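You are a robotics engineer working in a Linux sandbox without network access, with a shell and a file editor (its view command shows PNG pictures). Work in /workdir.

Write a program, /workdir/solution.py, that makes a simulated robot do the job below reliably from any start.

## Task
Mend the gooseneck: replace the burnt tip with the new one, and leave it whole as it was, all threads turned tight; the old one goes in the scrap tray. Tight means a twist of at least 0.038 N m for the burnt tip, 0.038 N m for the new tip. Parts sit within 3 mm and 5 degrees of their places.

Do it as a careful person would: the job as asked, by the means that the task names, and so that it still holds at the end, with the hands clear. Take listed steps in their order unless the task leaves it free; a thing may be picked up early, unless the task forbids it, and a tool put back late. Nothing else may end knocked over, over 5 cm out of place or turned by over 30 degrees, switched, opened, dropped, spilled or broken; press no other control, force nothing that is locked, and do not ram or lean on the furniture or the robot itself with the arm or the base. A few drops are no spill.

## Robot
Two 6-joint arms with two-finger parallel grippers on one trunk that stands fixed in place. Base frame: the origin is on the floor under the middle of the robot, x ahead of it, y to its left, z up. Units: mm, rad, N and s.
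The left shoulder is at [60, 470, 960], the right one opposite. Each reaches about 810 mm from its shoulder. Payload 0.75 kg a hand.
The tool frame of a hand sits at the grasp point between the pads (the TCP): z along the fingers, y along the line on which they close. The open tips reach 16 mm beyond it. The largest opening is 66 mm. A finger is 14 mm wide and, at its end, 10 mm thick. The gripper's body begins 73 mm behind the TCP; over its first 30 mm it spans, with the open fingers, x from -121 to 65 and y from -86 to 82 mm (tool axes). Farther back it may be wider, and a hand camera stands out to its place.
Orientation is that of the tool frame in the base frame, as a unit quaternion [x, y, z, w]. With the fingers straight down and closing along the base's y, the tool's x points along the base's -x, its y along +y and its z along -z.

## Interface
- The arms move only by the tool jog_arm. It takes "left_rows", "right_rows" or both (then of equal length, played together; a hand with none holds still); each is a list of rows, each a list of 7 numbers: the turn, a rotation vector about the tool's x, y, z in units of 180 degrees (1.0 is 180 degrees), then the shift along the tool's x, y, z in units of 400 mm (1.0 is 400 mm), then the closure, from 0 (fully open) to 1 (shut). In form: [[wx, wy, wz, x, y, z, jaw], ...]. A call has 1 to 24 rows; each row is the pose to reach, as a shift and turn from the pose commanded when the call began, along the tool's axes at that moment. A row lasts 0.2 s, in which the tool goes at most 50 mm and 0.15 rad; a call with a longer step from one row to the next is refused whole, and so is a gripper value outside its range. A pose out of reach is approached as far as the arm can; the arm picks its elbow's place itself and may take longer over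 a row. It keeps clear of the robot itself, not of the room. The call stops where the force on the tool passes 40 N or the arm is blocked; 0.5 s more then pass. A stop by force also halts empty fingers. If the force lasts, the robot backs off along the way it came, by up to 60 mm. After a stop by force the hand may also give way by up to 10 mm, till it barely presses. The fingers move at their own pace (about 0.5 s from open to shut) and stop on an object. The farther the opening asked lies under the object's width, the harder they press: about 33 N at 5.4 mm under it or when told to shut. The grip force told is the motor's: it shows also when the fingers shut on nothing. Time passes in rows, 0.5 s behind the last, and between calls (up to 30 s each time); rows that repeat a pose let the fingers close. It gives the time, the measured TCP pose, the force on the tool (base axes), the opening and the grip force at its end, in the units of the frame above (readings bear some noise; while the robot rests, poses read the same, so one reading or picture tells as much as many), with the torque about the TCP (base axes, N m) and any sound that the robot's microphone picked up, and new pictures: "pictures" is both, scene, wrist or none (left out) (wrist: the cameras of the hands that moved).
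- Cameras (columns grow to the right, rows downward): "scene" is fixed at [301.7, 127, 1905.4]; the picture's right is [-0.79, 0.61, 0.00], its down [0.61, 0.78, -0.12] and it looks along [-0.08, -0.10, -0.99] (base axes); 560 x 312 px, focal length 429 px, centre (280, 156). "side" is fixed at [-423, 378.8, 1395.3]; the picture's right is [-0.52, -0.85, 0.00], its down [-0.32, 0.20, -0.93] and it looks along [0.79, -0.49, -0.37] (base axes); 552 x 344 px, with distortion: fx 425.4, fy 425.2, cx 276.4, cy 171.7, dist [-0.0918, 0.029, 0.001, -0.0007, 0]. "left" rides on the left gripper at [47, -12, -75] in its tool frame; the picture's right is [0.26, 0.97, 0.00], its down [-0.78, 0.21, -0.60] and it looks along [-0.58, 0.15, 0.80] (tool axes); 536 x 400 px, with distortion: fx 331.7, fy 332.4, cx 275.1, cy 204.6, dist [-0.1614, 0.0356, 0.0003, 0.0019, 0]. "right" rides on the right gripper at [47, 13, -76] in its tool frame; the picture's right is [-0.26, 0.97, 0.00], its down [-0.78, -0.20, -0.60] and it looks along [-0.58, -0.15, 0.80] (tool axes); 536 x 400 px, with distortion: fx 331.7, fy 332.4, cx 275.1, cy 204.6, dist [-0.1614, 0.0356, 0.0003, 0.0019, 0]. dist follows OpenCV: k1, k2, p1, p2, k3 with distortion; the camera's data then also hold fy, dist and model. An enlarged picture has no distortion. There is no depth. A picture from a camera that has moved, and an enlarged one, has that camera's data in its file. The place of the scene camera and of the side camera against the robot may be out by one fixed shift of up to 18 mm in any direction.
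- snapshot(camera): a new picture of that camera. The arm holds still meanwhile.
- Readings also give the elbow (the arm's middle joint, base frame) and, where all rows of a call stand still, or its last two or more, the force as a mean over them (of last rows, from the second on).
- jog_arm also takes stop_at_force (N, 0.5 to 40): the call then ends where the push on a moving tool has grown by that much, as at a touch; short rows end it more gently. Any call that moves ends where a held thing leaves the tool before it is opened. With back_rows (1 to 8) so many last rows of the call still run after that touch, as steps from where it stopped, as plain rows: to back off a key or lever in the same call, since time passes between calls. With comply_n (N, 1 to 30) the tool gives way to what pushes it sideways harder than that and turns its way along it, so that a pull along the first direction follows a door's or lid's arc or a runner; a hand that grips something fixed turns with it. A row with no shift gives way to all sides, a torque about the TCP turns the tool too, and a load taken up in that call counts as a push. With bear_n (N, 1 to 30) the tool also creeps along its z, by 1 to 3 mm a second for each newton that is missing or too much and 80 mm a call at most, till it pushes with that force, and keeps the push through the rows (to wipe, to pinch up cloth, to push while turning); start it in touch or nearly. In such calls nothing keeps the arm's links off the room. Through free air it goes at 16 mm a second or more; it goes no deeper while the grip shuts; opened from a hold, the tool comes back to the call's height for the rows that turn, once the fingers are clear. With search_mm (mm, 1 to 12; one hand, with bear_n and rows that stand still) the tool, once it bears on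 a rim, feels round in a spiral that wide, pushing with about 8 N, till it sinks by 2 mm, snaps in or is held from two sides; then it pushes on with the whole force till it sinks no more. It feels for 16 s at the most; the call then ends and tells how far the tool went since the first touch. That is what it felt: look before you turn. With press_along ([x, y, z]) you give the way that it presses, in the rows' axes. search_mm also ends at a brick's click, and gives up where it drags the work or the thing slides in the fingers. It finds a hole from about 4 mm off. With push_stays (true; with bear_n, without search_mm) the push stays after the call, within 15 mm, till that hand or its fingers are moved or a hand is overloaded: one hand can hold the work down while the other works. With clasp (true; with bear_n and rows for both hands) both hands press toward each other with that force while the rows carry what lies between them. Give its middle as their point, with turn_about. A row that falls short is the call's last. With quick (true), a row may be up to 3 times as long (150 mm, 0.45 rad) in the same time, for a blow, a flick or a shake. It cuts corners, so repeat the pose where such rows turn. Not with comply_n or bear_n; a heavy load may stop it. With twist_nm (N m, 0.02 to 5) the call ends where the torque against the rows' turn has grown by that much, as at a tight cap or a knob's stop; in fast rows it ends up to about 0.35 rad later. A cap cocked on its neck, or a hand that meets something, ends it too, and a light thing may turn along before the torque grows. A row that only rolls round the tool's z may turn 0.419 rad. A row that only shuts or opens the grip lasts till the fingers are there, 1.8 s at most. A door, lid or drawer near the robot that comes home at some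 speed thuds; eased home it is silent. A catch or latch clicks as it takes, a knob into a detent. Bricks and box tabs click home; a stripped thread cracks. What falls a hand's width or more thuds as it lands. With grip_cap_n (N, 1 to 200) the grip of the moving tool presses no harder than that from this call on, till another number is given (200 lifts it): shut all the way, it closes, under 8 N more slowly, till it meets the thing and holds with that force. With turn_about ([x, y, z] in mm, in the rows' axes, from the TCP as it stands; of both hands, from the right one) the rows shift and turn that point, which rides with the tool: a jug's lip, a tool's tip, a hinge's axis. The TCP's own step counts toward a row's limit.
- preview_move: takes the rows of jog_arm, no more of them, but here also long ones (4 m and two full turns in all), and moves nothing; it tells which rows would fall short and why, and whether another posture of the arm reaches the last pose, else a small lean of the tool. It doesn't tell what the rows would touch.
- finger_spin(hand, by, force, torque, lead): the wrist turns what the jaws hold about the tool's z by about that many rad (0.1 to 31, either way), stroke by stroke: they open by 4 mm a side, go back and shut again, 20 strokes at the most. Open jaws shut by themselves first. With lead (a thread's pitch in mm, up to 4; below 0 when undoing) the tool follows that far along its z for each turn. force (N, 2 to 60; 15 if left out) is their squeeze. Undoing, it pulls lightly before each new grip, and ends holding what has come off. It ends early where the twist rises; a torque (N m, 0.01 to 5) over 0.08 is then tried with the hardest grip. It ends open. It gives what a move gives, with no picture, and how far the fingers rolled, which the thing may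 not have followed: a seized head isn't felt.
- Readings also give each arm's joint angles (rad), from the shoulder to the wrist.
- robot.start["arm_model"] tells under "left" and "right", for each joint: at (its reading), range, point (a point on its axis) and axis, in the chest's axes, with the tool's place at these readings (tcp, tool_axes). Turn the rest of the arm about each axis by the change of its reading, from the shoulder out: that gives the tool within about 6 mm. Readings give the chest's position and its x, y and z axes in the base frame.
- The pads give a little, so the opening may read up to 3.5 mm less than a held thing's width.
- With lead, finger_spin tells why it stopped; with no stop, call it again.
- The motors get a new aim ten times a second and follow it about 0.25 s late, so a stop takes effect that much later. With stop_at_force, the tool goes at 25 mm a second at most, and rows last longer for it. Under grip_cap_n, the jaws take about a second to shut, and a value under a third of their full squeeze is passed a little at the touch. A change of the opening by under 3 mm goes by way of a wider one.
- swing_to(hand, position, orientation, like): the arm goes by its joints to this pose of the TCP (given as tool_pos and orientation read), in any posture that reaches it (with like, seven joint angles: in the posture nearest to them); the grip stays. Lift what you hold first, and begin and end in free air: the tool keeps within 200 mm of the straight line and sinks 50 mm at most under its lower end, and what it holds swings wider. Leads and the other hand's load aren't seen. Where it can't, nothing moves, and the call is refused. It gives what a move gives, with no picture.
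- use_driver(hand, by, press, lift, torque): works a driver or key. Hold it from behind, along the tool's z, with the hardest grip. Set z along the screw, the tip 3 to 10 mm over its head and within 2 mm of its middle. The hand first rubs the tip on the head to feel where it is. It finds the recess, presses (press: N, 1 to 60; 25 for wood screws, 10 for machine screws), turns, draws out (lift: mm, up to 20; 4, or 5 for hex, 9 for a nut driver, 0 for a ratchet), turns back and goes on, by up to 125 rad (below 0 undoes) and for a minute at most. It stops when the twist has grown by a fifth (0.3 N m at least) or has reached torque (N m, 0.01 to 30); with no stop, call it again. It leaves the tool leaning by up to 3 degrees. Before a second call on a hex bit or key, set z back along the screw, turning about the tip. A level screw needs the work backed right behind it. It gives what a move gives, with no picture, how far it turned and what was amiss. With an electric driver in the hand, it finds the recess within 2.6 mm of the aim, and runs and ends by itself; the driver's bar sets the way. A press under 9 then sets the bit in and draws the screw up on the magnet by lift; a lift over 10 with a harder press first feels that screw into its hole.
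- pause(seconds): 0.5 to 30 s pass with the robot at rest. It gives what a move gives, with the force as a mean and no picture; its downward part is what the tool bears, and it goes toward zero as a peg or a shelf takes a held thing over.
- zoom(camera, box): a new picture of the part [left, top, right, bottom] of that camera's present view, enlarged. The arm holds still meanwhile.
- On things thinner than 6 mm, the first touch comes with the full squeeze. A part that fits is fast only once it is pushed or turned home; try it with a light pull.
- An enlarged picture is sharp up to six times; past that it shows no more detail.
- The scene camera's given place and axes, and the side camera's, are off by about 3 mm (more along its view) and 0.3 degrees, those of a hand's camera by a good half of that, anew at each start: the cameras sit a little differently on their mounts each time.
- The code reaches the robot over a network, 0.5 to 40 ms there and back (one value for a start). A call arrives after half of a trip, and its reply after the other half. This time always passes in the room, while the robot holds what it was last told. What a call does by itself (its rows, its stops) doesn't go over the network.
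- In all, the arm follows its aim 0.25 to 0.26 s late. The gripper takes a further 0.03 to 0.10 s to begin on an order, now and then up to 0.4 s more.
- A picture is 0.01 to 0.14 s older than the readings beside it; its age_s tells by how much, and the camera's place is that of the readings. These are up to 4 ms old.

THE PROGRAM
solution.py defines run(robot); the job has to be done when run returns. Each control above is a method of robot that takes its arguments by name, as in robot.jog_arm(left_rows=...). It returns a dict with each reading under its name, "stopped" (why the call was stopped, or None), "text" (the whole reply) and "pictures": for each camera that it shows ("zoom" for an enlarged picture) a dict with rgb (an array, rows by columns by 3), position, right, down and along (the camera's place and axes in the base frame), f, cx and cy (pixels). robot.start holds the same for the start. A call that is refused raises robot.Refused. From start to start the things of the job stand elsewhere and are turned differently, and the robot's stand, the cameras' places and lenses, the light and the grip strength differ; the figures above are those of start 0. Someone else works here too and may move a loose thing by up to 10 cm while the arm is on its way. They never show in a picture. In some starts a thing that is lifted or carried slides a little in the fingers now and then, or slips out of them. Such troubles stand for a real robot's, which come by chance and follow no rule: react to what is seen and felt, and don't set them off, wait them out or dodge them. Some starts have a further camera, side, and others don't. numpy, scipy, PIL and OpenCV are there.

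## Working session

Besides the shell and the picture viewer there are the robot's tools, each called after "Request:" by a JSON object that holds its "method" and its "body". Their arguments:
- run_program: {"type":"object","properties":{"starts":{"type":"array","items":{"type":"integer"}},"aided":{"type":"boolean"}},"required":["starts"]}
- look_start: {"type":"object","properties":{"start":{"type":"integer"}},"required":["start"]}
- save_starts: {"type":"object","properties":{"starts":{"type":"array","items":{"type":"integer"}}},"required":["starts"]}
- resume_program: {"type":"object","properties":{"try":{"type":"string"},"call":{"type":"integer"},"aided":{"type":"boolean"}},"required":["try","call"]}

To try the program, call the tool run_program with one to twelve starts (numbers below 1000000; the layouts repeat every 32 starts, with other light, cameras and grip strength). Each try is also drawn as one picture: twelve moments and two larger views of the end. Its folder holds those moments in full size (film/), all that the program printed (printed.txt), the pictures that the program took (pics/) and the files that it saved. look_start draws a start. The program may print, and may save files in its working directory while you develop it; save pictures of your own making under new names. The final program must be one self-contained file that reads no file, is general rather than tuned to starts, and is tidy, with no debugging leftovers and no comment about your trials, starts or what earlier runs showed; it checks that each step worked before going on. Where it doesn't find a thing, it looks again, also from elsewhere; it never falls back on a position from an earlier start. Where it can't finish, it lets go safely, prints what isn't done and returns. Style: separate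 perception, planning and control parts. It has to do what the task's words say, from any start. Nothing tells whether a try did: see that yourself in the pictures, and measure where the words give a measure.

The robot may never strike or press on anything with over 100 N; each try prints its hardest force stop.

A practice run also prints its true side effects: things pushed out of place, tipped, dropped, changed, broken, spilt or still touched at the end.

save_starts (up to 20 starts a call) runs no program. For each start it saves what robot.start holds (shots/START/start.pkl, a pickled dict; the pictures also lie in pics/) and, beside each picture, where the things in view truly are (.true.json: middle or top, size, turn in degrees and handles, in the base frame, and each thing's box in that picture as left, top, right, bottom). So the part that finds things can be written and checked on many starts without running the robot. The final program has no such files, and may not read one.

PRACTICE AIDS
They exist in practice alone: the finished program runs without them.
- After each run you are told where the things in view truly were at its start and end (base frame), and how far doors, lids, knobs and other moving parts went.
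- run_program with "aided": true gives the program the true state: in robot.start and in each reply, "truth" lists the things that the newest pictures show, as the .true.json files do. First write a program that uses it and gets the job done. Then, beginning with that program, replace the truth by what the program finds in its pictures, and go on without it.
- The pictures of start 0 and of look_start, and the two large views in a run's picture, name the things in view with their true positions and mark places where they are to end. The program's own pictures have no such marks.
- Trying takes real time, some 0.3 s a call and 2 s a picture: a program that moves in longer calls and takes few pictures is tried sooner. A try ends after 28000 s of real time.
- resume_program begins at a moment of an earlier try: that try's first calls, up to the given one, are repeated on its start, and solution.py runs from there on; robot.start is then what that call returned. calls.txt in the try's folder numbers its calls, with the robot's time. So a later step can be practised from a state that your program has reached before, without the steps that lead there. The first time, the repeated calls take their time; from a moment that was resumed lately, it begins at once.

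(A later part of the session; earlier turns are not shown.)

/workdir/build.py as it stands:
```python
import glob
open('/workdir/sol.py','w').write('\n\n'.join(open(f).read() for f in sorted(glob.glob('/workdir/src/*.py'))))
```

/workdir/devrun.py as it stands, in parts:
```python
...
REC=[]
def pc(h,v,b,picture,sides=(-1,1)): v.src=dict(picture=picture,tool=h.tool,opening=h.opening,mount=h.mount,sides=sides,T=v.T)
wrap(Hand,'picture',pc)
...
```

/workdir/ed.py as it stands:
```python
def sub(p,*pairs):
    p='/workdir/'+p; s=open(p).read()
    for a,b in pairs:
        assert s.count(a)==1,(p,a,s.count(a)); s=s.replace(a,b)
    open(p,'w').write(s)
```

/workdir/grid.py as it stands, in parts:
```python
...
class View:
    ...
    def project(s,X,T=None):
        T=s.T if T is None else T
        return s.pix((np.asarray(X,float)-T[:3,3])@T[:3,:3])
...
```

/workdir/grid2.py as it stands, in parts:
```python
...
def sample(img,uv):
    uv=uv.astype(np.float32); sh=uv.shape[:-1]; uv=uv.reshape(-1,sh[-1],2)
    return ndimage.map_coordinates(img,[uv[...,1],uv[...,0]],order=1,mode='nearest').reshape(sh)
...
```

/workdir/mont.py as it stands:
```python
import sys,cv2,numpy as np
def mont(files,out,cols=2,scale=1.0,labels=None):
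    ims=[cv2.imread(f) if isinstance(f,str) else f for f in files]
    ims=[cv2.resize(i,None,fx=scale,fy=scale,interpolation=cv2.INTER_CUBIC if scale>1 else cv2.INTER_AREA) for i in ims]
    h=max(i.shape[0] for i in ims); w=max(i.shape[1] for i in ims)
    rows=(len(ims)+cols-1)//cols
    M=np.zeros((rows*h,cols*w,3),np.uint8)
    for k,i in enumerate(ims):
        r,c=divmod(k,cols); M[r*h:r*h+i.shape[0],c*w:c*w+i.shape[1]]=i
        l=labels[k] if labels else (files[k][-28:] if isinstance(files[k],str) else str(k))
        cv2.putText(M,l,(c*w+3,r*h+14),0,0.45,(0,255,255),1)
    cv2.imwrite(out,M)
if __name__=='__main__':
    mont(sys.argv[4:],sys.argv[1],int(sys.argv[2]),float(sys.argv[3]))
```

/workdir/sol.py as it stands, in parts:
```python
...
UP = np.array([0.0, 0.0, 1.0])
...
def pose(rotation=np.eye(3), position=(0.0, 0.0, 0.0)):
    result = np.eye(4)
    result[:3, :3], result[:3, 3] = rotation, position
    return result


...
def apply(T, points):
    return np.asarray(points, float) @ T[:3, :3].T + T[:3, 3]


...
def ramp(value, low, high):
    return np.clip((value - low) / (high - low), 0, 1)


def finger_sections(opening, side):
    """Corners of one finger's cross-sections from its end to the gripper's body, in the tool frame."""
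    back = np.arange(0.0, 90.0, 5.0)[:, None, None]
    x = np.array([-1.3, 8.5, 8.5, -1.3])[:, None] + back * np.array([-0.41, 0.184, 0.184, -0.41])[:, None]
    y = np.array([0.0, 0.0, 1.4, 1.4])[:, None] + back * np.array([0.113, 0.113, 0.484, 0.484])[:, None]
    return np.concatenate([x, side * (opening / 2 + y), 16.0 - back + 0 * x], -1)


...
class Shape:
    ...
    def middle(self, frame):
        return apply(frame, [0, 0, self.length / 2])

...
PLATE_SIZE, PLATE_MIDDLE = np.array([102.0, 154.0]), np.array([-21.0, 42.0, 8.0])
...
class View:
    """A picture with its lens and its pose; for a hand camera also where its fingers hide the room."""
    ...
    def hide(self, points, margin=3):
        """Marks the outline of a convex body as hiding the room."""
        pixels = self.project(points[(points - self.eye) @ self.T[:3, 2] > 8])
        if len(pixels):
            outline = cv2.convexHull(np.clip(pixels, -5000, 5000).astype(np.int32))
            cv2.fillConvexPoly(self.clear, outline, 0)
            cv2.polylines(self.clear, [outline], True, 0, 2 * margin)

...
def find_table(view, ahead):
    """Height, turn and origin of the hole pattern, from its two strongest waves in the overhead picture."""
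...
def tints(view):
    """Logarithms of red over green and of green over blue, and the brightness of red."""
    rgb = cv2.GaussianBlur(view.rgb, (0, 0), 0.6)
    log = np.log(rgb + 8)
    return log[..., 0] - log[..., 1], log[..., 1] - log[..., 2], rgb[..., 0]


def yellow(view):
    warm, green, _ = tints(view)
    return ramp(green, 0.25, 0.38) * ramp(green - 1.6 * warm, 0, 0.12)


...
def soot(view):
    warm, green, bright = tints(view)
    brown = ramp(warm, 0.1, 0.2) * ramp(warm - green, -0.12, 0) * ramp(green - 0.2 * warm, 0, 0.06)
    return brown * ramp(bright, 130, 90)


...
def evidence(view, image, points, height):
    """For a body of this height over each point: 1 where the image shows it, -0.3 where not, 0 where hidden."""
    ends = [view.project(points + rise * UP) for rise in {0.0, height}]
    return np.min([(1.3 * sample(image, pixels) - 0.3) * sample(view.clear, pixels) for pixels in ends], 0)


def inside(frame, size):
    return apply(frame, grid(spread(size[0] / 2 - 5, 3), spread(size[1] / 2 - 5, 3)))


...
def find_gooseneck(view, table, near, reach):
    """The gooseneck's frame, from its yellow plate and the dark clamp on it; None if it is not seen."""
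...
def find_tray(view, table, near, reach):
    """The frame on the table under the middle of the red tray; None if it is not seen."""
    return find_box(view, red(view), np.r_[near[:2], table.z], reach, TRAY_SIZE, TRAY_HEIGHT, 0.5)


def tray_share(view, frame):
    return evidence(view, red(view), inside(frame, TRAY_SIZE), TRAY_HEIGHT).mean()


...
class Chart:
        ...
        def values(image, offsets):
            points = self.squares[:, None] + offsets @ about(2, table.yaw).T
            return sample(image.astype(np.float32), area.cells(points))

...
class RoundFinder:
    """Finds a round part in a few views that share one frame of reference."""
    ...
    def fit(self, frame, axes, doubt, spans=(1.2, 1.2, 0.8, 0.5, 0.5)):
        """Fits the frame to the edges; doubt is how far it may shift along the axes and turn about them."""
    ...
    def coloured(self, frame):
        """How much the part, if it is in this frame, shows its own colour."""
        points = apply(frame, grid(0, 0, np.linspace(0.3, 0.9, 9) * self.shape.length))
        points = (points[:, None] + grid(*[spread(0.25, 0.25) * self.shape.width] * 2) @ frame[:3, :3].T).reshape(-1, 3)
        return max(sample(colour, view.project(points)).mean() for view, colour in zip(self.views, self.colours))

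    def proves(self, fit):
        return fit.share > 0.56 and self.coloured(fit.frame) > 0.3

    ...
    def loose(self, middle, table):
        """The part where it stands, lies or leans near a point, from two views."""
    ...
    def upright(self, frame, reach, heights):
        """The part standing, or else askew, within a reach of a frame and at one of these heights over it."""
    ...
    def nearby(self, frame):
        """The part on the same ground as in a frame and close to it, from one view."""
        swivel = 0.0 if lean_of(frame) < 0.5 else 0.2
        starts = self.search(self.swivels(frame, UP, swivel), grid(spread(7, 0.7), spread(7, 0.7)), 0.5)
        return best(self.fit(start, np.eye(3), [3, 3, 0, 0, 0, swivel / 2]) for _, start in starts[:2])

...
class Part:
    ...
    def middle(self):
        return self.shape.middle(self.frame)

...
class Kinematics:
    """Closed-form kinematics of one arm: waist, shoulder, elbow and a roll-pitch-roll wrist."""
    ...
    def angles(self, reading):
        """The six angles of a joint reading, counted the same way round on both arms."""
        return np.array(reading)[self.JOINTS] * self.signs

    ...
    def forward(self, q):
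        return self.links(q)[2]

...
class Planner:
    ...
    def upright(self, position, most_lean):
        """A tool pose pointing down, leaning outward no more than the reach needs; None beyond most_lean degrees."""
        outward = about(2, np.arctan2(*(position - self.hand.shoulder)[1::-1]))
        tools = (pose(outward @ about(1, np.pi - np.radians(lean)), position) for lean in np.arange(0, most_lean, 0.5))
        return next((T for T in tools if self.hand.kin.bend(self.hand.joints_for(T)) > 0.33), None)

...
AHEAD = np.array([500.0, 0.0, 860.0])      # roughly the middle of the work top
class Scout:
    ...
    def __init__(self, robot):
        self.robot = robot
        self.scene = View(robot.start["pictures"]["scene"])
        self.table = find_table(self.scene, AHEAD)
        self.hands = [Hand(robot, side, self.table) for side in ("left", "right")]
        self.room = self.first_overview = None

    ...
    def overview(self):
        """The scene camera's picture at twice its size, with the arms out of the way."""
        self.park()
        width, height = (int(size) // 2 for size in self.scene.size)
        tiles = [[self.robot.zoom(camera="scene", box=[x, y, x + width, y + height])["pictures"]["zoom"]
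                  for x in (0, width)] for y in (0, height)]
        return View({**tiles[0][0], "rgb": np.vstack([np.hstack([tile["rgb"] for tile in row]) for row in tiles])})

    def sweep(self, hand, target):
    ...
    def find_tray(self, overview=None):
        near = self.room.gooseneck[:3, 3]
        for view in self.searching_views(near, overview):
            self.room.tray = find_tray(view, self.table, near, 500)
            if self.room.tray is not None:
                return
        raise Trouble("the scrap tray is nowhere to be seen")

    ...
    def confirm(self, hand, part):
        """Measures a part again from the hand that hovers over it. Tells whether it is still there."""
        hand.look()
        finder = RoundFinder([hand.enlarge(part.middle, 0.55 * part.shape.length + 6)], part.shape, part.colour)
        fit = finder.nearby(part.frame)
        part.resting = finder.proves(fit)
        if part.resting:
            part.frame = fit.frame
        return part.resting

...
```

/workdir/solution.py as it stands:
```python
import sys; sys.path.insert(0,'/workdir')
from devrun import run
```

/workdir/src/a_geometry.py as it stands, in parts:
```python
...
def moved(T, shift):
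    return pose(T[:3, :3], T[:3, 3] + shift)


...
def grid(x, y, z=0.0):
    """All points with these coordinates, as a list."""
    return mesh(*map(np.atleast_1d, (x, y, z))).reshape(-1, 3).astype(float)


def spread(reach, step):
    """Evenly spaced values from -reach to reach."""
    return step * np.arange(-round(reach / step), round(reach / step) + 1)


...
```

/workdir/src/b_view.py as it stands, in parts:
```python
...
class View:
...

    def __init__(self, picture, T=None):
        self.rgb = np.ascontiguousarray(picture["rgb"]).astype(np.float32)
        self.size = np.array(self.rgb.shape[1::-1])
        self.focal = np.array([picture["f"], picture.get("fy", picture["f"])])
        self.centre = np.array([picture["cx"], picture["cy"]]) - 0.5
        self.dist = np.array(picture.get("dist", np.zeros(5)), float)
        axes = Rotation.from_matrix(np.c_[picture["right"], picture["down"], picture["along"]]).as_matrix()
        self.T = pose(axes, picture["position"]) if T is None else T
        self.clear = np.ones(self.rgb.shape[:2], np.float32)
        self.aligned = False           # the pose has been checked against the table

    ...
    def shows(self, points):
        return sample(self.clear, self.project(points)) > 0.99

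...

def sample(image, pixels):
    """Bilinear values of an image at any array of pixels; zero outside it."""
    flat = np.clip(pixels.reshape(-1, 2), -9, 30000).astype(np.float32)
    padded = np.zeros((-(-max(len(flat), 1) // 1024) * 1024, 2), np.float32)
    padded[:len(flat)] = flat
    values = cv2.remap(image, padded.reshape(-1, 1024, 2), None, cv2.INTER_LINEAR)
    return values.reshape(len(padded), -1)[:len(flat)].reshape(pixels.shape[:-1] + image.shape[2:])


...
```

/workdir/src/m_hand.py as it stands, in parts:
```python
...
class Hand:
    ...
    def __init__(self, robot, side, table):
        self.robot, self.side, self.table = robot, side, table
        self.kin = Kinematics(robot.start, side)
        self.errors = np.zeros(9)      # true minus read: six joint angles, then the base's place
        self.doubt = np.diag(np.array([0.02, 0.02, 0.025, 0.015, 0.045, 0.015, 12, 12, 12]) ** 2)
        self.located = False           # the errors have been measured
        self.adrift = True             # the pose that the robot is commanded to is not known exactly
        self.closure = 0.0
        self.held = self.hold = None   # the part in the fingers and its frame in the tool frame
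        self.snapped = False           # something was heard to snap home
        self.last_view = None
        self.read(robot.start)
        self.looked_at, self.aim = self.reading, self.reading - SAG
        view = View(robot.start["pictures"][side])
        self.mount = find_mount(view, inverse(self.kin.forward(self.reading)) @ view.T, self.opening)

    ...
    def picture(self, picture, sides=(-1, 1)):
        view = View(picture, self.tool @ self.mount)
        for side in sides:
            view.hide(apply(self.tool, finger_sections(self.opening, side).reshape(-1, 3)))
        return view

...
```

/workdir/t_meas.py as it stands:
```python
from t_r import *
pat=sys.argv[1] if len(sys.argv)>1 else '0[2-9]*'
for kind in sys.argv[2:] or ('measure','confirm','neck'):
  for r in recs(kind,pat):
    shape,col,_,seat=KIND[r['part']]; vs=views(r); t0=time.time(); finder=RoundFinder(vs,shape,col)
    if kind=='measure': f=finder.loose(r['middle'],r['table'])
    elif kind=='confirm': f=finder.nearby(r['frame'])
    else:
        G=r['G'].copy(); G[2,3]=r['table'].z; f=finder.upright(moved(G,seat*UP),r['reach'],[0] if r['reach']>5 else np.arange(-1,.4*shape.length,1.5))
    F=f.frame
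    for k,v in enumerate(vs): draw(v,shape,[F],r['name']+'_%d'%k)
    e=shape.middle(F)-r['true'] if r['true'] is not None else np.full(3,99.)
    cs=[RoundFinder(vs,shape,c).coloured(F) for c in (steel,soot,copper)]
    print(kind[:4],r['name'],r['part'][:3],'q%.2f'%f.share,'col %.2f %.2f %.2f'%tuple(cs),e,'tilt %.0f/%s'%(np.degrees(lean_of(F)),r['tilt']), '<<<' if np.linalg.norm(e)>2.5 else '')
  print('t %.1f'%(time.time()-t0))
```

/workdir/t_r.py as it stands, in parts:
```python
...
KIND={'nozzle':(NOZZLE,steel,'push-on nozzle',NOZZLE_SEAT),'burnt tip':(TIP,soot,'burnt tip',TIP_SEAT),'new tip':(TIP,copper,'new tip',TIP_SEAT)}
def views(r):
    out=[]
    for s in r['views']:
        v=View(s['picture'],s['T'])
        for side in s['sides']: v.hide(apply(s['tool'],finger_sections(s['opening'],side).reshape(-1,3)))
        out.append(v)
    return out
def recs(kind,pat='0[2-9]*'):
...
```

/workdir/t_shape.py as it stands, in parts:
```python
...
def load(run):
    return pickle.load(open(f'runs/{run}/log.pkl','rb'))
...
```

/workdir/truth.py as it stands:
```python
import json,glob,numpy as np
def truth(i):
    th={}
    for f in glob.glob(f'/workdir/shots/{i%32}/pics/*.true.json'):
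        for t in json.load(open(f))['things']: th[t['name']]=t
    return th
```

```bash
cd /workdir && grep "measure\|neck\|confirm\|hold q\|PRINT" runs/031_start263/trace.txt | cut -c1-160; mkdir -p v/r; rm -f v/r/*; python3 t_meas.py '031*' measure; python3 mont.py v/a.png 3 0.8 $(ls v/r/*.jpg | sed -n '1,40p' | grep "_144_\|_16[0-9]_\|_15[0-9]_" | head -6); ls v/r
```

```text
 17  27.5 neck nozzle True 0.94/0.89 [ 0.   0.  92.3] ax[-0.1  0.  57.3]
 26  41.1 measure new tip [104.4  46.1  18.2] True 0.97/0.58 [103.2  46.9   0.1] ax[ 0.   0.  57.3]
 32  59.4 confirm True 0.85/0.92 [ 0.2 -0.1  0. ]
 46  75.9 hold q 0.94/0.91 [ 0.1 -0.  36.7] [ -0.1  -0.1 -57.3] foot [  0.6  -0.5 120.8]
 51  84.0 hold q 0.94/0.94 [ 0.2 -0.1 39.9] [ -0.3  -0.1 -57.3] foot [ 76.  -76.9  72. ]
 55  88.8 hold q 0.68/0.94 [ 6.2 -0.4 55.9] [ -5.2   0.5 -57.1] foot [ 73.2 -76.1   1.3]
118 183.3 hold q 0.83/0.15 [-0.8 -0.  26.1] [  0.   -0.  -57.3] foot [  0.7   0.7 164.9]
123 194.4 hold q 0.79/0.04 [-0.3 -0.1 25. ] [  0.3  -0.  -57.3] foot [ 77.2 135.1  53.7]
140 223.0 measure burnt tip [ 73.3 122.8   9. ] False 0.79/0.00 False
140 223.0 PRINT Mishap in scrapping the burnt tip: the burnt tip is not seen in the tray.
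160 258.9 measure burnt tip [ 71.3 113.4   5.2] False 0.82/0.00 False
173 282.1 measure burnt tip [ 71.2 114.8   5.2] False 0.80/0.00 False
185 309.3 measure burnt tip [ -61.2 -144.5   18.2] False 0.23/0.02 False
198 340.2 measure burnt tip [199.3 -61.6  18.2] False 0.34/0.83 False
    if possible(middle) and self.measure(part, middle):
  File "/workdir/sol.py", line 1788, in measure
meas 263_26 new q0.97 col 0.01 0.87 0.58 [ 0.2 -1.   0.1] tilt 0/0 
meas 263_140 bur q0.79 col 0.18 0.00 0.00 [ 1.3 -1.2 -0.1] tilt 90/90 
meas 263_140 bur q0.71 col 0.21 0.00 0.00 [ 1.3 -1.2 -0.2] tilt 90/90 
meas 263_160 bur q0.82 col 0.21 0.00 0.00 [ 1.2 -1.2 -0.2] tilt 90/90 
meas 263_160 bur q0.76 col 0.21 0.00 0.00 [ 1.2 -1.1 -0.3] tilt 90/90 
meas 263_173 bur q0.76 col 0.21 0.00 0.00 [ 1.4 -1.1 -0.2] tilt 90/90 
meas 263_173 bur q0.80 col 0.23 0.00 0.00 [ 1.3 -1.1 -0.2] tilt 90/90 
meas 263_185 bur q0.21 col 0.00 0.00 0.00 [-147.8 -243.     2.1] tilt 97/90 <<<
meas 263_185 bur q0.23 col 0.21 0.02 0.00 [-113.4 -237.7   -0.4] tilt 96/90 <<<
meas 263_198 bur q0.31 col 0.34 0.24 0.00 [ 119.6 -146.4    4.7] tilt 79/90 <<<
meas 263_198 bur q0.34 col 0.18 0.83 0.00 [ 132.6 -154.8    6.2] tilt 96/90 <<<
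t 3.7
263_140_0.jpg
263_140_1.jpg
263_160_0.jpg
263_160_1.jpg
263_173_0.jpg
263_173_1.jpg
263_185_0.jpg
263_185_1.jpg
263_198_0.jpg
263_198_1.jpg
263_26_0.jpg
263_26_1.jpg
```

View /workdir/v/a.png

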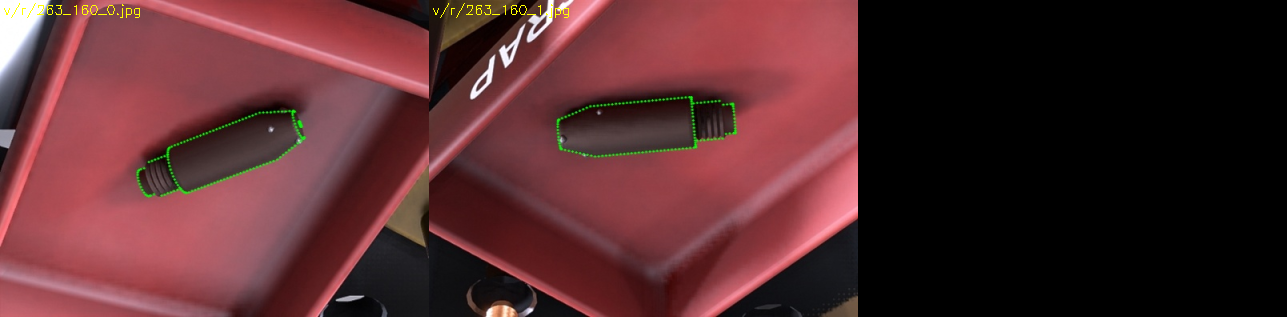

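```bash
cd /workdir && ls -la runs/*/rec.pkl | awk '{print $9}' | sed 's/runs.//; s/.rec.pkl//' | tr '\n' ' '; echo; ls runs/*/log.pkl | wc -l; cat > t_cast.py <<'E'
from sol import *
import pickle,glob,sys
np.set_printoptions(precision=2,suppress=True,linewidth=200)
def cast(st,cam):
    v=View(st['pictures'][cam]); w,g,b=tints(v)
    ok=(b>40)&(v.rgb.max(2)<235)&(np.hypot(w,g)<0.3)
    r=[np.median(w[ok]),np.median(g[ok])]
    if cam in('left','right'):
        k=Kinematics(st,cam); T=k.forward(k.angles(st[cam+'_joint angles']))
        for s in (-1,1): v.hide(apply(T,finger_sections(66,s).reshape(-1,3)))
        m=cv2.erode((v.clear<.5).astype(np.uint8),np.ones((25,25),np.uint8))>0
        r+=[np.median(w[m]),np.median(g[m]),np.median(b[m])]
    return r
if __name__=='__main__':
    for p in sorted(glob.glob('shots/*/start.pkl'),key=lambda p:int(p.split('/')[1])):
        st=pickle.load(open(p,'rb')); print(p.split('/')[1],*[np.array(cast(st,c)) for c in ('scene','left','right')])
E
python3 t_cast.py
```

```text
018_start33 018_start36 018_start39 018_start41 018_start42 018_start43 018_start54 018_start57 020_start64 020_start70 020_start74 020_start80 020_start81 020_start89 022_start100 022_start102 022_start104 022_start106 022_start107 022_start112 022_start113 022_start117 022_start118 022_start121 022_start125 022_start96 023_start129 023_start130 023_start131 023_start133 023_start135 023_start137 023_start139 023_start144 023_start157 023_start158 023_start159 024_start162 024_start171 024_start172 024_start173 024_start174 024_start175 024_start178 024_start179 024_start180 024_start183 024_start184 024_start191 025_start186 025_start187 025_start188 025_start193 025_start195 025_start200 025_start205 025_start207 026_start187 026_start195 026_start197 026_start199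 026_start205 026_start211 026_start212 026_start213 026_start215 026_start216 026_start218 026_start222 027_start199 027_start211 027_start215 027_start218 027_start222 027_start224 027_start225 027_start227 027_start231 027_start232 031_start263 
35
0 [-0.03 -0.05] [-0.06 -0.04 -0.07 -0.04 53.45] [-0.05 -0.04 -0.06 -0.05 40.11]
1 [0.03 0.09] [-0.01  0.05 -0.01  0.05 79.8 ] [ 0.01  0.05 -0.    0.02 48.11]
2 [0.03 0.07] [ 0.01  0.03  0.02  0.03 28.91] [ 0.01  0.04  0.    0.03 52.36]
3 [0.02 0.02] [ 0.    0.03  0.    0.03 43.53] [ 0.02  0.05  0.01  0.02 49.78]
4 [0.03 0.04] [ 0.04  0.05  0.05  0.05 50.69] [ 0.02  0.04  0.02  0.03 73.41]
5 [-0.02  0.01] [ 0.    0.05  0.01  0.05 44.91] [ 0.04  0.08  0.04  0.09 66.58]
6 [-0.01  0.  ] [-0.03 -0.   -0.03 -0.   70.45] [ 0.01  0.04 -0.    0.   50.38]
7 [-0.01  0.  ] [ 0.    0.03  0.01  0.03 86.4 ] [ 0.    0.02 -0.    0.02 52.17]
8 [-0.02 -0.02] [ 0.01 -0.01  0.01 -0.01 36.61] [ 0.01  0.02 -0.   -0.02 40.25]
9 [0.01 0.02] [ 0.03  0.02  0.03  0.03 58.92] [ 0.03  0.04  0.02  0.03 28.89]
10 [-0.02  0.03] [-0.06  0.   -0.06 -0.   71.72] [-0.03  0.02 -0.04  0.01 51.41]
11 [-0.03 -0.01] [-0.02  0.02 -0.01  0.04 54.01] [-0.05 -0.02 -0.05 -0.01 49.7 ]
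12 [-0.01  0.02] [-0.03 -0.   -0.03 -0.   60.89] [-0.03  0.04 -0.05  0.01 29.35]
13 [-0.02 -0.  ] [-0.02 -0.   -0.01 -0.   45.97] [-0.01  0.   -0.02  0.   49.67]
14 [-0.03 -0.03] [-0.03 -0.04 -0.02 -0.04 82.14] [ 0.03 -0.01  0.02 -0.02 58.31]
15 [ 0.02 -0.03] [ 0.02 -0.    0.02 -0.   51.06] [ 0.04  0.02  0.03  0.01 42.57]
16 [0.05 0.02] [-0.05 -0.   -0.06 -0.01 33.64] [ 0.04  0.03  0.04  0.02 63.75]
17 [-0.06 -0.02] [-0.03 -0.   -0.03  0.   74.61] [-0.03 -0.02 -0.04 -0.03 68.49]
18 [0.03 0.05] [-0.    0.03  0.    0.03 44.61] [ 0.02  0.04  0.01  0.03 65.13]
19 [0.03 0.02] [-0.    0.01  0.    0.01 80.06] [ 0.02  0.05  0.02  0.04 56.44]
20 [0.02 0.04] [-0.01  0.01 -0.    0.01 49.8 ] [ 0.03  0.04  0.01  0.03 69.41]
21 [-0.01  0.01] [ 0.01  0.02  0.    0.02 63.3 ] [ 0.03  0.06  0.02  0.05 48.28]
22 [0.   0.02] [-0.01  0.   -0.    0.   78.07] [ 0.01  0.02 -0.01  0.01 70.46]
23 [0.04 0.  ] [ 0.01  0.01  0.02  0.   82.89] [ 0.02  0.    0.02  0.02 54.05]
24 [0.04 0.02] [-0.01  0.   -0.01  0.   83.33] [ 0.04  0.03  0.02  0.01 52.69]
25 [-0.01  0.  ] [-0.02  0.01 -0.01  0.01 43.61] [-0.04 -0.01 -0.04 -0.01 68.06]
26 [-0.01 -0.02] [-0.04 -0.03 -0.03 -0.03 38.09] [-0.05 -0.02 -0.05 -0.03 46.38]
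27 [0.04 0.02] [ 0.02  0.02  0.02  0.02 86.81] [ 0.   -0.01 -0.   -0.01 55.59]
28 [-0.04 -0.05] [ 0.01  0.    0.01  0.   60.31] [ 0.05  0.05  0.04  0.05 64.98]
29 [-0.    0.03] [ 0.02  0.02  0.03  0.03 49.88] [-0.02 -0.   -0.02 -0.01 57.69]
30 [0.01 0.03] [-0.06  0.   -0.05 -0.   84.12] [ 0.    0.   -0.01 -0.01 56.03]
31 [0.02 0.04] [-0.01  0.01 -0.    0.02 37.51] [ 0.02  0.04  0.02  0.03 65.7 ]
```

Request:
{"method": "save_starts", "body": {"starts": [263,199,211,215,218,222,187,224,225,227,229,231,232,162,171,172,173,174,175,178]}}

```text
shots/263: start.pkl, pics/000_scene.true.json, pics/000_right.true.json, pics/000_left.true.json, pics/000_side.true.json
shots/199: start.pkl, pics/000_scene.true.json, pics/000_right.true.json, pics/000_left.true.json, pics/000_side.true.json
shots/211: start.pkl, pics/000_scene.true.json, pics/000_right.true.json, pics/000_left.true.json, pics/000_side.true.json
shots/215: start.pkl, pics/000_scene.true.json, pics/000_right.true.json, pics/000_left.true.json, pics/000_side.true.json
shots/218: start.pkl, pics/000_scene.true.json, pics/000_right.true.json, pics/000_left.true.json, pics/000_side.true.json
shots/222: start.pkl, pics/000_scene.true.json, pics/000_right.true.json, pics/000_left.true.json, pics/000_side.true.json
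shots/187: start.pkl, pics/000_scene.true.json, pics/000_right.true.json, pics/000_left.true.json, pics/000_side.true.json
shots/224: start.pkl, pics/000_scene.true.json, pics/000_right.true.json, pics/000_left.true.json, pics/000_side.true.json
shots/225: start.pkl, pics/000_scene.true.json, pics/000_right.true.json, pics/000_left.true.json, pics/000_side.true.json
shots/227: start.pkl, pics/000_scene.true.json, pics/000_right.true.json, pics/000_left.true.json, pics/000_side.true.json
shots/229: start.pkl, pics/000_scene.true.json, pics/000_right.true.json, pics/000_left.true.json, pics/000_side.true.json
shots/231: start.pkl, pics/000_scene.true.json, pics/000_right.true.json, pics/000_left.true.json, pics/000_side.true.json
shots/232: start.pkl, pics/000_scene.true.json, pics/000_right.true.json, pics/000_left.true.json, pics/000_side.true.json
shots/162: start.pkl, pics/000_scene.true.json, pics/000_right.true.json, pics/000_left.true.json, pics/000_side.true.json
shots/171: start.pkl, pics/000_scene.true.json, pics/000_right.true.json, pics/000_left.true.json, pics/000_side.true.json
shots/172: start.pkl, pics/000_scene.true.json, pics/000_right.true.json, pics/000_left.true.json, pics/000_side.true.json
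shots/173: start.pkl, pics/000_scene.true.json, pics/000_right.true.json, pics/000_left.true.json, pics/000_side.true.json
shots/174: start.pkl, pics/000_scene.true.json, pics/000_right.true.json, pics/000_left.true.json, pics/000_side.true.json
shots/175: start.pkl, pics/000_scene.true.json, pics/000_right.true.json, pics/000_left.true.json, pics/000_side.true.json
shots/178: start.pkl, pics/000_scene.true.json, pics/000_right.true.json, pics/000_left.true.json, pics/000_side.true.json
```

Request:
{"method": "save_starts", "body": {"starts": [33,36,39,41,42,43,54,57,64,70,74,80,81,89,100,102,104,106,107,112]}}

```text
shots/33: start.pkl, pics/000_scene.true.json, pics/000_right.true.json, pics/000_left.true.json, pics/000_side.true.json
shots/36: start.pkl, pics/000_scene.true.json, pics/000_right.true.json, pics/000_left.true.json, pics/000_side.true.json
shots/39: start.pkl, pics/000_scene.true.json, pics/000_right.true.json, pics/000_left.true.json, pics/000_side.true.json
shots/41: start.pkl, pics/000_scene.true.json, pics/000_right.true.json, pics/000_left.true.json, pics/000_side.true.json
shots/42: start.pkl, pics/000_scene.true.json, pics/000_right.true.json, pics/000_left.true.json, pics/000_side.true.json
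shots/43: start.pkl, pics/000_scene.true.json, pics/000_right.true.json, pics/000_left.true.json, pics/000_side.true.json
shots/54: start.pkl, pics/000_scene.true.json, pics/000_right.true.json, pics/000_left.true.json, pics/000_side.true.json
shots/57: start.pkl, pics/000_scene.true.json, pics/000_right.true.json, pics/000_left.true.json, pics/000_side.true.json
shots/64: start.pkl, pics/000_scene.true.json, pics/000_right.true.json, pics/000_left.true.json, pics/000_side.true.json
shots/70: start.pkl, pics/000_scene.true.json, pics/000_right.true.json, pics/000_left.true.json, pics/000_side.true.json
shots/74: start.pkl, pics/000_scene.true.json, pics/000_right.true.json, pics/000_left.true.json, pics/000_side.true.json
shots/80: start.pkl, pics/000_scene.true.json, pics/000_right.true.json, pics/000_left.true.json, pics/000_side.true.json
shots/81: start.pkl, pics/000_scene.true.json, pics/000_right.true.json, pics/000_left.true.json, pics/000_side.true.json
shots/89: start.pkl, pics/000_scene.true.json, pics/000_right.true.json, pics/000_left.true.json, pics/000_side.true.json
shots/100: start.pkl, pics/000_scene.true.json, pics/000_right.true.json, pics/000_left.true.json, pics/000_side.true.json
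shots/102: start.pkl, pics/000_scene.true.json, pics/000_right.true.json, pics/000_left.true.json, pics/000_side.true.json
shots/104: start.pkl, pics/000_scene.true.json, pics/000_right.true.json, pics/000_left.true.json, pics/000_side.true.json
shots/106: start.pkl, pics/000_scene.true.json, pics/000_right.true.json, pics/000_left.true.json, pics/000_side.true.json
shots/107: start.pkl, pics/000_scene.true.json, pics/000_right.true.json, pics/000_left.true.json, pics/000_side.true.json
shots/112: start.pkl, pics/000_scene.true.json, pics/000_right.true.json, pics/000_left.true.json, pics/000_side.true.json
```

Request:
{"method": "save_starts", "body": {"starts": [113,117,118,121,125,96,129,130,131,133,135,137,139,144,157,158,159,179,180,183]}}

```text
shots/113: start.pkl, pics/000_scene.true.json, pics/000_right.true.json, pics/000_left.true.json, pics/000_side.true.json
shots/117: start.pkl, pics/000_scene.true.json, pics/000_right.true.json, pics/000_left.true.json, pics/000_side.true.json
shots/118: start.pkl, pics/000_scene.true.json, pics/000_right.true.json, pics/000_left.true.json, pics/000_side.true.json
shots/121: start.pkl, pics/000_scene.true.json, pics/000_right.true.json, pics/000_left.true.json, pics/000_side.true.json
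shots/125: start.pkl, pics/000_scene.true.json, pics/000_right.true.json, pics/000_left.true.json, pics/000_side.true.json
shots/96: start.pkl, pics/000_scene.true.json, pics/000_right.true.json, pics/000_left.true.json, pics/000_side.true.json
shots/129: start.pkl, pics/000_scene.true.json, pics/000_right.true.json, pics/000_left.true.json, pics/000_side.true.json
shots/130: start.pkl, pics/000_scene.true.json, pics/000_right.true.json, pics/000_left.true.json, pics/000_side.true.json
shots/131: start.pkl, pics/000_scene.true.json, pics/000_right.true.json, pics/000_left.true.json, pics/000_side.true.json
shots/133: start.pkl, pics/000_scene.true.json, pics/000_right.true.json, pics/000_left.true.json, pics/000_side.true.json
shots/135: start.pkl, pics/000_scene.true.json, pics/000_right.true.json, pics/000_left.true.json, pics/000_side.true.json
shots/137: start.pkl, pics/000_scene.true.json, pics/000_right.true.json, pics/000_left.true.json, pics/000_side.true.json
shots/139: start.pkl, pics/000_scene.true.json, pics/000_right.true.json, pics/000_left.true.json, pics/000_side.true.json
shots/144: start.pkl, pics/000_scene.true.json, pics/000_right.true.json, pics/000_left.true.json, pics/000_side.true.json
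shots/157: start.pkl, pics/000_scene.true.json, pics/000_right.true.json, pics/000_left.true.json, pics/000_side.true.json
shots/158: start.pkl, pics/000_scene.true.json, pics/000_right.true.json, pics/000_left.true.json, pics/000_side.true.json
shots/159: start.pkl, pics/000_scene.true.json, pics/000_right.true.json, pics/000_left.true.json, pics/000_side.true.json
shots/179: start.pkl, pics/000_scene.true.json, pics/000_right.true.json, pics/000_left.true.json, pics/000_side.true.json
shots/180: start.pkl, pics/000_scene.true.json, pics/000_right.true.json, pics/000_left.true.json, pics/000_side.true.json
shots/183: start.pkl, pics/000_scene.true.json, pics/000_right.true.json, pics/000_left.true.json, pics/000_side.true.json
```

Request:
{"method": "save_starts", "body": {"starts": [184,191,186,188,193,195,200,205,207,197,212,213,216]}}

```text
shots/184: start.pkl, pics/000_scene.true.json, pics/000_right.true.json, pics/000_left.true.json, pics/000_side.true.json
shots/191: start.pkl, pics/000_scene.true.json, pics/000_right.true.json, pics/000_left.true.json, pics/000_side.true.json
shots/186: start.pkl, pics/000_scene.true.json, pics/000_right.true.json, pics/000_left.true.json, pics/000_side.true.json
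shots/188: start.pkl, pics/000_scene.true.json, pics/000_right.true.json, pics/000_left.true.json, pics/000_side.true.json
shots/193: start.pkl, pics/000_scene.true.json, pics/000_right.true.json, pics/000_left.true.json, pics/000_side.true.json
shots/195: start.pkl, pics/000_scene.true.json, pics/000_right.true.json, pics/000_left.true.json, pics/000_side.true.json
shots/200: start.pkl, pics/000_scene.true.json, pics/000_right.true.json, pics/000_left.true.json, pics/000_side.true.json
shots/205: start.pkl, pics/000_scene.true.json, pics/000_right.true.json, pics/000_left.true.json, pics/000_side.true.json
shots/207: start.pkl, pics/000_scene.true.json, pics/000_right.true.json, pics/000_left.true.json, pics/000_side.true.json
shots/197: start.pkl, pics/000_scene.true.json, pics/000_right.true.json, pics/000_left.true.json, pics/000_side.true.json
shots/212: start.pkl, pics/000_scene.true.json, pics/000_right.true.json, pics/000_left.true.json, pics/000_side.true.json
shots/213: start.pkl, pics/000_scene.true.json, pics/000_right.true.json, pics/000_left.true.json, pics/000_side.true.json
shots/216: start.pkl, pics/000_scene.true.json, pics/000_right.true.json, pics/000_left.true.json, pics/000_side.true.json
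```

```bash
cd /workdir && cat > t_tint.py <<'E'
"collects patches of the parts in recorded views (true fits only), with each camera's start picture"
from t_r import *
from t_cast import cast
import os
out=[]; C={}
for kind in ('measure','confirm','neck'):
  for r in recs(kind,'0[23][0-9]*'):
    st=int(r['name'].split('_')[0])
    if r['true'] is None or not os.path.exists(f'shots/{st}/start.pkl'): continue
    if st not in C:
        s=pickle.load(open(f'shots/{st}/start.pkl','rb')); C[st]={c:cast(s,c) for c in ('left','right')}
    shape,col,_,seat=KIND[r['part']]; vs=views(r); finder=RoundFinder(vs,shape,col)
    if kind=='measure':
        if np.linalg.norm((r['middle']-r['true'])[:2])>45: continue
        f=finder.loose(r['middle'],r['table'])
    elif kind=='confirm': f=finder.nearby(r['frame'])
    else:
        G=r['G'].copy(); G[2,3]=r['table'].z; f=finder.upright(moved(G,seat*UP),r['reach'],[0] if r['reach']>5 else np.arange(-1,.4*shape.length,1.5))
    if np.linalg.norm(shape.middle(f.frame)-r['true'])>4: continue
    side='left' if r['views'][0]['mount'][1,3]<0 else 'right'
    P=apply(f.frame,grid(0,0,np.linspace(.3,.9,9)*shape.length)); P=(P[:,None]+grid(*[spread(.25,.25)*shape.width]*2)@f.frame[:3,:3].T).reshape(-1,3)
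    px=[sample(cv2.GaussianBlur(v.rgb,(0,0),.6),v.project(P[v.shows(P)])) for v in vs]
    out.append(dict(name=r['name'],kind=kind,part=r['part'],share=f.share,cast=C[st][side],px=px,col=finder.coloured(f.frame)))
pickle.dump(out,open('tint.pkl','wb')); print(len(out))
E
time timeout 575 python3 t_tint.py
```

```text
real	9m35.019s
user	9m19.474s
sys	0m14.662s
```

```bash
cd /workdir && sed -i "s/for kind in ('measure','confirm','neck'):/for kind in sys.argv[1:]:/; s/open('tint.pkl','wb')/open('tint_%s.pkl'%sys.argv[1],'wb')/" t_tint.py && export OMP_NUM_THREADS=1 && (python3 t_tint.py measure & python3 t_tint.py confirm neck; wait)
```

```text
496
196
```

```bash
cd /workdir && cat > t_tint2.py <<'E'
from sol import *
import pickle
np.set_printoptions(precision=2,suppress=True,linewidth=200)
D=pickle.load(open('tint_measure.pkl','rb'))+pickle.load(open('tint_confirm.pkl','rb'))
def tt(px,c):
    px=px*np.exp([-c[0],0,c[1]]); l=np.log(px+8); return l[:,0]-l[:,1],l[:,1]-l[:,2],px[:,0]
if __name__=='__main__':
  for part in ('burnt tip','new tip','nozzle'):
    S=[d for d in D if d['part']==part]; print(part,len(S),'share',np.percentile([d['share'] for d in S],[0,2,10,50]),'col',np.percentile([d['col'] for d in S],[0,2,10,50]))
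    for k in (0,1.2):
        M=np.array([np.median(tt(px,k*np.array(d['cast'][:2])),axis=1) for d in S for px in d['px'] if len(px)>20])
        print('  k',k,'warm',np.percentile(M[:,0],[0,2,50,98,100]),'green',np.percentile(M[:,1],[0,2,50,98,100]),'bright',np.percentile(M[:,2],[0,2,50,98,100]).round())
    print('  low',[(d['name'],round(float(d['col']),2)) for d in S if d['col']<.4])
E
python3 t_tint2.py
```

```text
burnt tip 102 share [0.57 0.61 0.65 0.75] col [0.   0.   0.56 0.92]
  k 0 warm [0.17 0.19 0.28 0.37 0.42] green [-0.01 -0.01  0.13  0.22  0.23] bright [ 30.  37.  53.  93. 121.]
  k 1.2 warm [0.19 0.2  0.28 0.34 0.38] green [0.05 0.07 0.11 0.14 0.18] bright [ 30.  37.  52.  91. 119.]
  low [('263_140', 0.0), ('263_140', 0.0), ('263_160', 0.0), ('263_160', 0.0), ('263_173', 0.0), ('263_173', 0.0), ('222_397', 0.39)]
new tip 260 share [0.66 0.74 0.78 0.89] col [0.4  0.61 0.75 0.94]
  k 0 warm [0.18 0.4  0.48 0.6  0.64] green [0.2  0.35 0.45 0.71 0.97] bright [ 32.  50. 107. 230. 253.]
  k 1.2 warm [0.21 0.37 0.47 0.59 0.66] green [0.18 0.32 0.42 0.68 0.93] bright [ 32.  51. 105. 223. 257.]
  low []
nozzle 330 share [0.41 0.74 0.85 0.92] col [0.16 0.65 0.8  0.92]
  k 0 warm [-0.05 -0.02  0.02  0.1   0.19] green [-0.11 -0.02  0.04  0.11  0.14] bright [ 42.  71. 121. 186. 254.]
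  k 1.2 warm [-0.03 -0.02  0.01  0.07  0.15] green [-0.05 -0.03  0.    0.06  0.09] bright [ 42.  71. 119. 188. 251.]
  low [('227_437', 0.16)]
```

```bash
cd /workdir && python3 - <<'E'
from ed import sub
sub('src/b_view.py',
('''    def __init__(self, picture, T=None):
        self.rgb = np.ascontiguousarray(picture["rgb"]).astype(np.float32)
''','''    def __init__(self, picture, T=None, gains=1.0):
        self.rgb = np.ascontiguousarray(picture["rgb"] * gains, np.float32)
'''),
('''def sample(image, pixels):''','''def white_balance(picture):
    """Gains for red, green and blue that take a camera's colour cast out of the greys of the room."""
    rgb = cv2.GaussianBlur(np.asarray(picture["rgb"], np.float32), (0, 0), 1.5).reshape(-1, 3)
    greys = rgb[(rgb.min(1) > 30) & (rgb.max(1) < np.minimum(1.4 * rgb.min(1), 235))]
    return np.median(greys[:, :1] / greys, axis=0) if len(greys) else 1.0


def sample(image, pixels):'''))
sub('src/e_things.py',
('''    brown = ramp(warm, 0.1, 0.2) * ramp(warm - green, -0.12, 0) * ramp(green - 0.2 * warm, 0, 0.06)
    return brown * ramp(bright, 130, 90)
''','''    brown = ramp(warm, 0.1, 0.18) * ramp(green - 0.2 * warm, -0.03, 0.03) * ramp(green, 0.32, 0.22)
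    return brown * ramp(bright, 160, 115)
'''))
sub('src/m_hand.py',
('''        view = View(robot.start["pictures"][side])
''','''        self.gains = white_balance(robot.start["pictures"][side])
        view = View(robot.start["pictures"][side])
'''),
('''        view = View(picture, self.tool @ self.mount)''','''        view = View(picture, self.tool @ self.mount, self.gains)'''))
sub('src/n_scout.py',
('''        self.scene = View(robot.start["pictures"]["scene"])
''','''        self.scene = View(robot.start["pictures"]["scene"])
        self.scene_gains = white_balance(robot.start["pictures"]["scene"])
'''),
('''        return View({**tiles[0][0], "rgb": np.vstack([np.hstack([tile["rgb"] for tile in row]) for row in tiles])})
''','''        rgb = np.vstack([np.hstack([tile["rgb"] for tile in row]) for row in tiles])
        return View({**tiles[0][0], "rgb": rgb}, gains=self.scene_gains)
'''))
sub('devrun.py',("sides=sides,T=v.T)","sides=sides,T=v.T,gains=h.gains)"))
sub('t_r.py',("v=View(s['picture'],s['T'])","v=View(s['picture'],s['T'],s.get('gains',1.0))"))
E
python3 build.py; cat > t_tint3.py <<'E'
from t_tint2 import *
import sol
G={}
class V: pass
def gains(d):
    st=int(d['name'].split('_')[0])
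    if st not in G:
        s=pickle.load(open(f'shots/{st}/start.pkl','rb')); 
        from t_cast import cast
        G[st]={round(float(cast(s,c)[4]),3):white_balance(s['pictures'][c]) for c in('left','right')}
    return G[st][round(float(d['cast'][4]),3)]
def tn(v): l=np.log(v.rgb+8); return l[...,0]-l[...,1],l[...,1]-l[...,2],v.rgb[...,0]
sol.tints=tn
def val(d,f):
    o=[]
    for px in d['px']:
        if len(px)>20: v=V(); v.rgb=px*gains(d); o.append(f(v).mean())
    return max(o)
for part in ('burnt tip','new tip','nozzle'):
    S=[d for d in D if d['part']==part]
    for f in (soot,copper,steel): print(part,f.__name__,np.percentile([val(d,f) for d in S],[0,2,10,50,90,98,100]))
g=np.array([x for s in G.values() for x in s.values()]); print(g.min(0),g.max(0))
E
python3 t_tint3.py; cat t_ov.py | head -30; cat truth.py
```

```text
from t_data import *
import sys,time
def overview(run):
    log=pickle.load(open(f'runs/{run}/log.pkl','rb')); z=[r['pictures']['zoom'] for n,k,r in log if n=='zoom' and k['camera']=='scene'][:4]
    v=View({**z[0],'rgb':np.vstack([np.hstack([z[0]['rgb'],z[1]['rgb']]),np.hstack([z[2]['rgb'],z[3]['rgb']])])})
    return log,v,find_table(View(log[0][2]['pictures']['scene']),AHEAD)
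def looks(log,tb,count):
    class R: pass
    r=R(); r.start=log[0][2]; H={s:Hand(r,s,tb) for s in('left','right')}; out=[]
    for h in H.values(): h.come_to_rest=lambda:None
    for name,kw,rep in log[1:]:
        for s,h in H.items():
            if s+'_joint angles' in rep: h.read(rep)
        if name=='snapshot' and kw.get('camera') in H:
            h=H[kw['camera']]; r.snapshot=lambda camera,rep=rep:rep; v=h.look()
            if v.aligned: out.append(v)
            if len(out)==count: break
    return out
if __name__=='__main__':
  for run in sys.argv[1:]:
    log,v,tb=overview(run); G=find_gooseneck(v,tb,AHEAD,450); near=G[:3,3]
    A=Area(np.array([150.,near[1]-330]),np.array([750.,near[1]+400]),2); im=v.plan(v.rgb,A,tb.z)[0][...,::-1]; im=(255*(im.clip(0)/255)**.6).astype(np.uint8).copy()
    ch=Chart(tb,near); o=[]
    for k,w in enumerate([v]+looks(log,tb,3)):
        t0=time.time(); b0=ch.bare.copy(); n0=len(ch.clutter); ch.add_squares(w)
        if k<2: ch.add_clutter(w)
        o.append('%d/%d'%(ch.bare.sum(),len(ch.clutter)))
        for p in A.cells(ch.squares[ch.bare&~b0]): cv2.circle(im,(int(p[0]),int(p[1])),6 if k==0 else 4,(0,255,0) if k==0 else (255,120,0),-1)
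        for T,size in ch.clutter[n0:]: cv2.polylines(im,[A.cells(apply(T,np.c_[np.array([[1,1],[1,-1],[-1,-1],[-1,1]])*size/2,np.zeros(4)])).astype(np.int32)],True,(0,255,255) if k==0 else (255,0,255),2)
    cv2.imwrite(f'v/o{run.split("start")[1]}.png',np.rot90(im[::-1],1)); print(run,*o,'%.1fs'%(time.time()-t0))
import json,glob,numpy as np
def truth(i):
    th={}
    for f in glob.glob(f'/workdir/shots/{i%32}/pics/*.true.json'):
        for t in json.load(open(f))['things']: th[t['name']]=t
    return thTraceback (most recent call last):
  File "/workdir/t_tint3.py", line 21, in <module>
    for f in (soot,copper,steel): print(part,f.__name__,np.percentile([val(d,f) for d in S],[0,2,10,50,90,98,100]))
                                                                       ~~~^^^^^
  File "/workdir/t_tint3.py", line 17, in val
    if len(px)>20: v=V(); v.rgb=px*gains(d); o.append(f(v).mean())
                                   ~~~~~^^^
  File "/workdir/t_tint3.py", line 11, in gains
    return G[st][round(float(d['cast'][4]),3)]
           ~~~~~^^^^^^^^^^^^^^^^^^^^^^^^^^^^^^
KeyError: 60.747
```

```bash
cd /workdir && sed -i "s/^import sol$/import sol,t_cast/" t_tint3.py && python3 t_tint3.py; cat > t_scene.py <<'E'
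from sol import *
import pickle,glob,sys
from truth import truth
np.set_printoptions(precision=1,suppress=True,linewidth=200)
R=[]
for p in sorted(glob.glob('shots/*/start.pkl'),key=lambda p:int(p.split('/')[1]))[int(sys.argv[1])::2]:
    i=int(p.split('/')[1]); st=pickle.load(open(p,'rb')); pic=st['pictures']['scene']; tr=truth(i); o=[]
    for g in (1.0,white_balance(pic)):
        v=View(pic,gains=g); tb=find_table(v,AHEAD); G=find_gooseneck(v,tb,AHEAD,450)
        T=G is not None and find_tray(v,tb,G[:3,3],500)
        gs=-1 if G is None else evidence(v,yellow(v),inside(G@pose(position=PLATE_MIDDLE),PLATE_SIZE),0.).clip(0).mean()
        ts=-1 if T is None or T is False else tray_share(v,T)
        ge=99 if G is None else np.linalg.norm(G[:2,3]-tr['push-on nozzle']['centre'][:2])
        o+=[gs,ts,ge]
    R.append(o)
    if min(o[3:5])<.5 or o[5]>25: print(i,np.round(o,2).tolist())
print(np.percentile(R,[0,5,50,100],axis=0).round(2).tolist())
E
export OMP_NUM_THREADS=1; (python3 t_scene.py 0 & python3 t_scene.py 1; wait)
```

```text
burnt tip soot [0.74 0.84 0.9  0.97 0.99 1.   1.  ]
burnt tip copper [0.   0.   0.   0.   0.02 0.05 0.08]
burnt tip steel [0.   0.01 0.02 0.08 0.23 0.35 0.5 ]
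new tip soot [0.   0.   0.   0.   0.02 0.21 0.77]
new tip copper [0.38 0.61 0.75 0.94 0.98 0.99 1.  ]
new tip steel [0.   0.   0.   0.   0.02 0.08 0.31]
nozzle soot [0.   0.   0.   0.05 0.13 0.28 0.47]
nozzle copper [0.   0.   0.   0.   0.01 0.02 0.03]
nozzle steel [0.16 0.66 0.82 0.92 0.97 0.99 1.  ]
[1.   0.93 0.86] [1.   1.08 1.21]
[[0.69, 0.51, 0.59, 0.69, 0.52, 0.59], [0.7, 0.66, 2.37, 0.72, 0.68, 2.37], [0.77, 0.96, 10.48, 0.76, 0.97, 10.53], [0.83, 1.0, 20.96, 0.82, 1.0, 20.96]]
117 [0.48, 0.75, 7.62, 0.47, 0.74, 7.62]
[[0.48, 0.73, 0.91, 0.47, 0.72, 0.91], [0.7, 0.82, 3.09, 0.71, 0.82, 3.41], [0.78, 0.98, 9.74, 0.78, 0.97, 9.74], [0.86, 1.0, 18.72, 0.86, 1.0, 18.9]]
```

```bash
cd /workdir && python3 - <<'E'
from ed import sub
sub('src/n_scout.py',('''        part.resting = finder.proves(fit)
''','''        part.resting = fit.share > 0.7 or finder.proves(fit)
'''))
E
python3 build.py; cp sol.py solution.py; cp sol.py old/sol032.py; echo 900 > cap.txt
```

```text
(no output)
```

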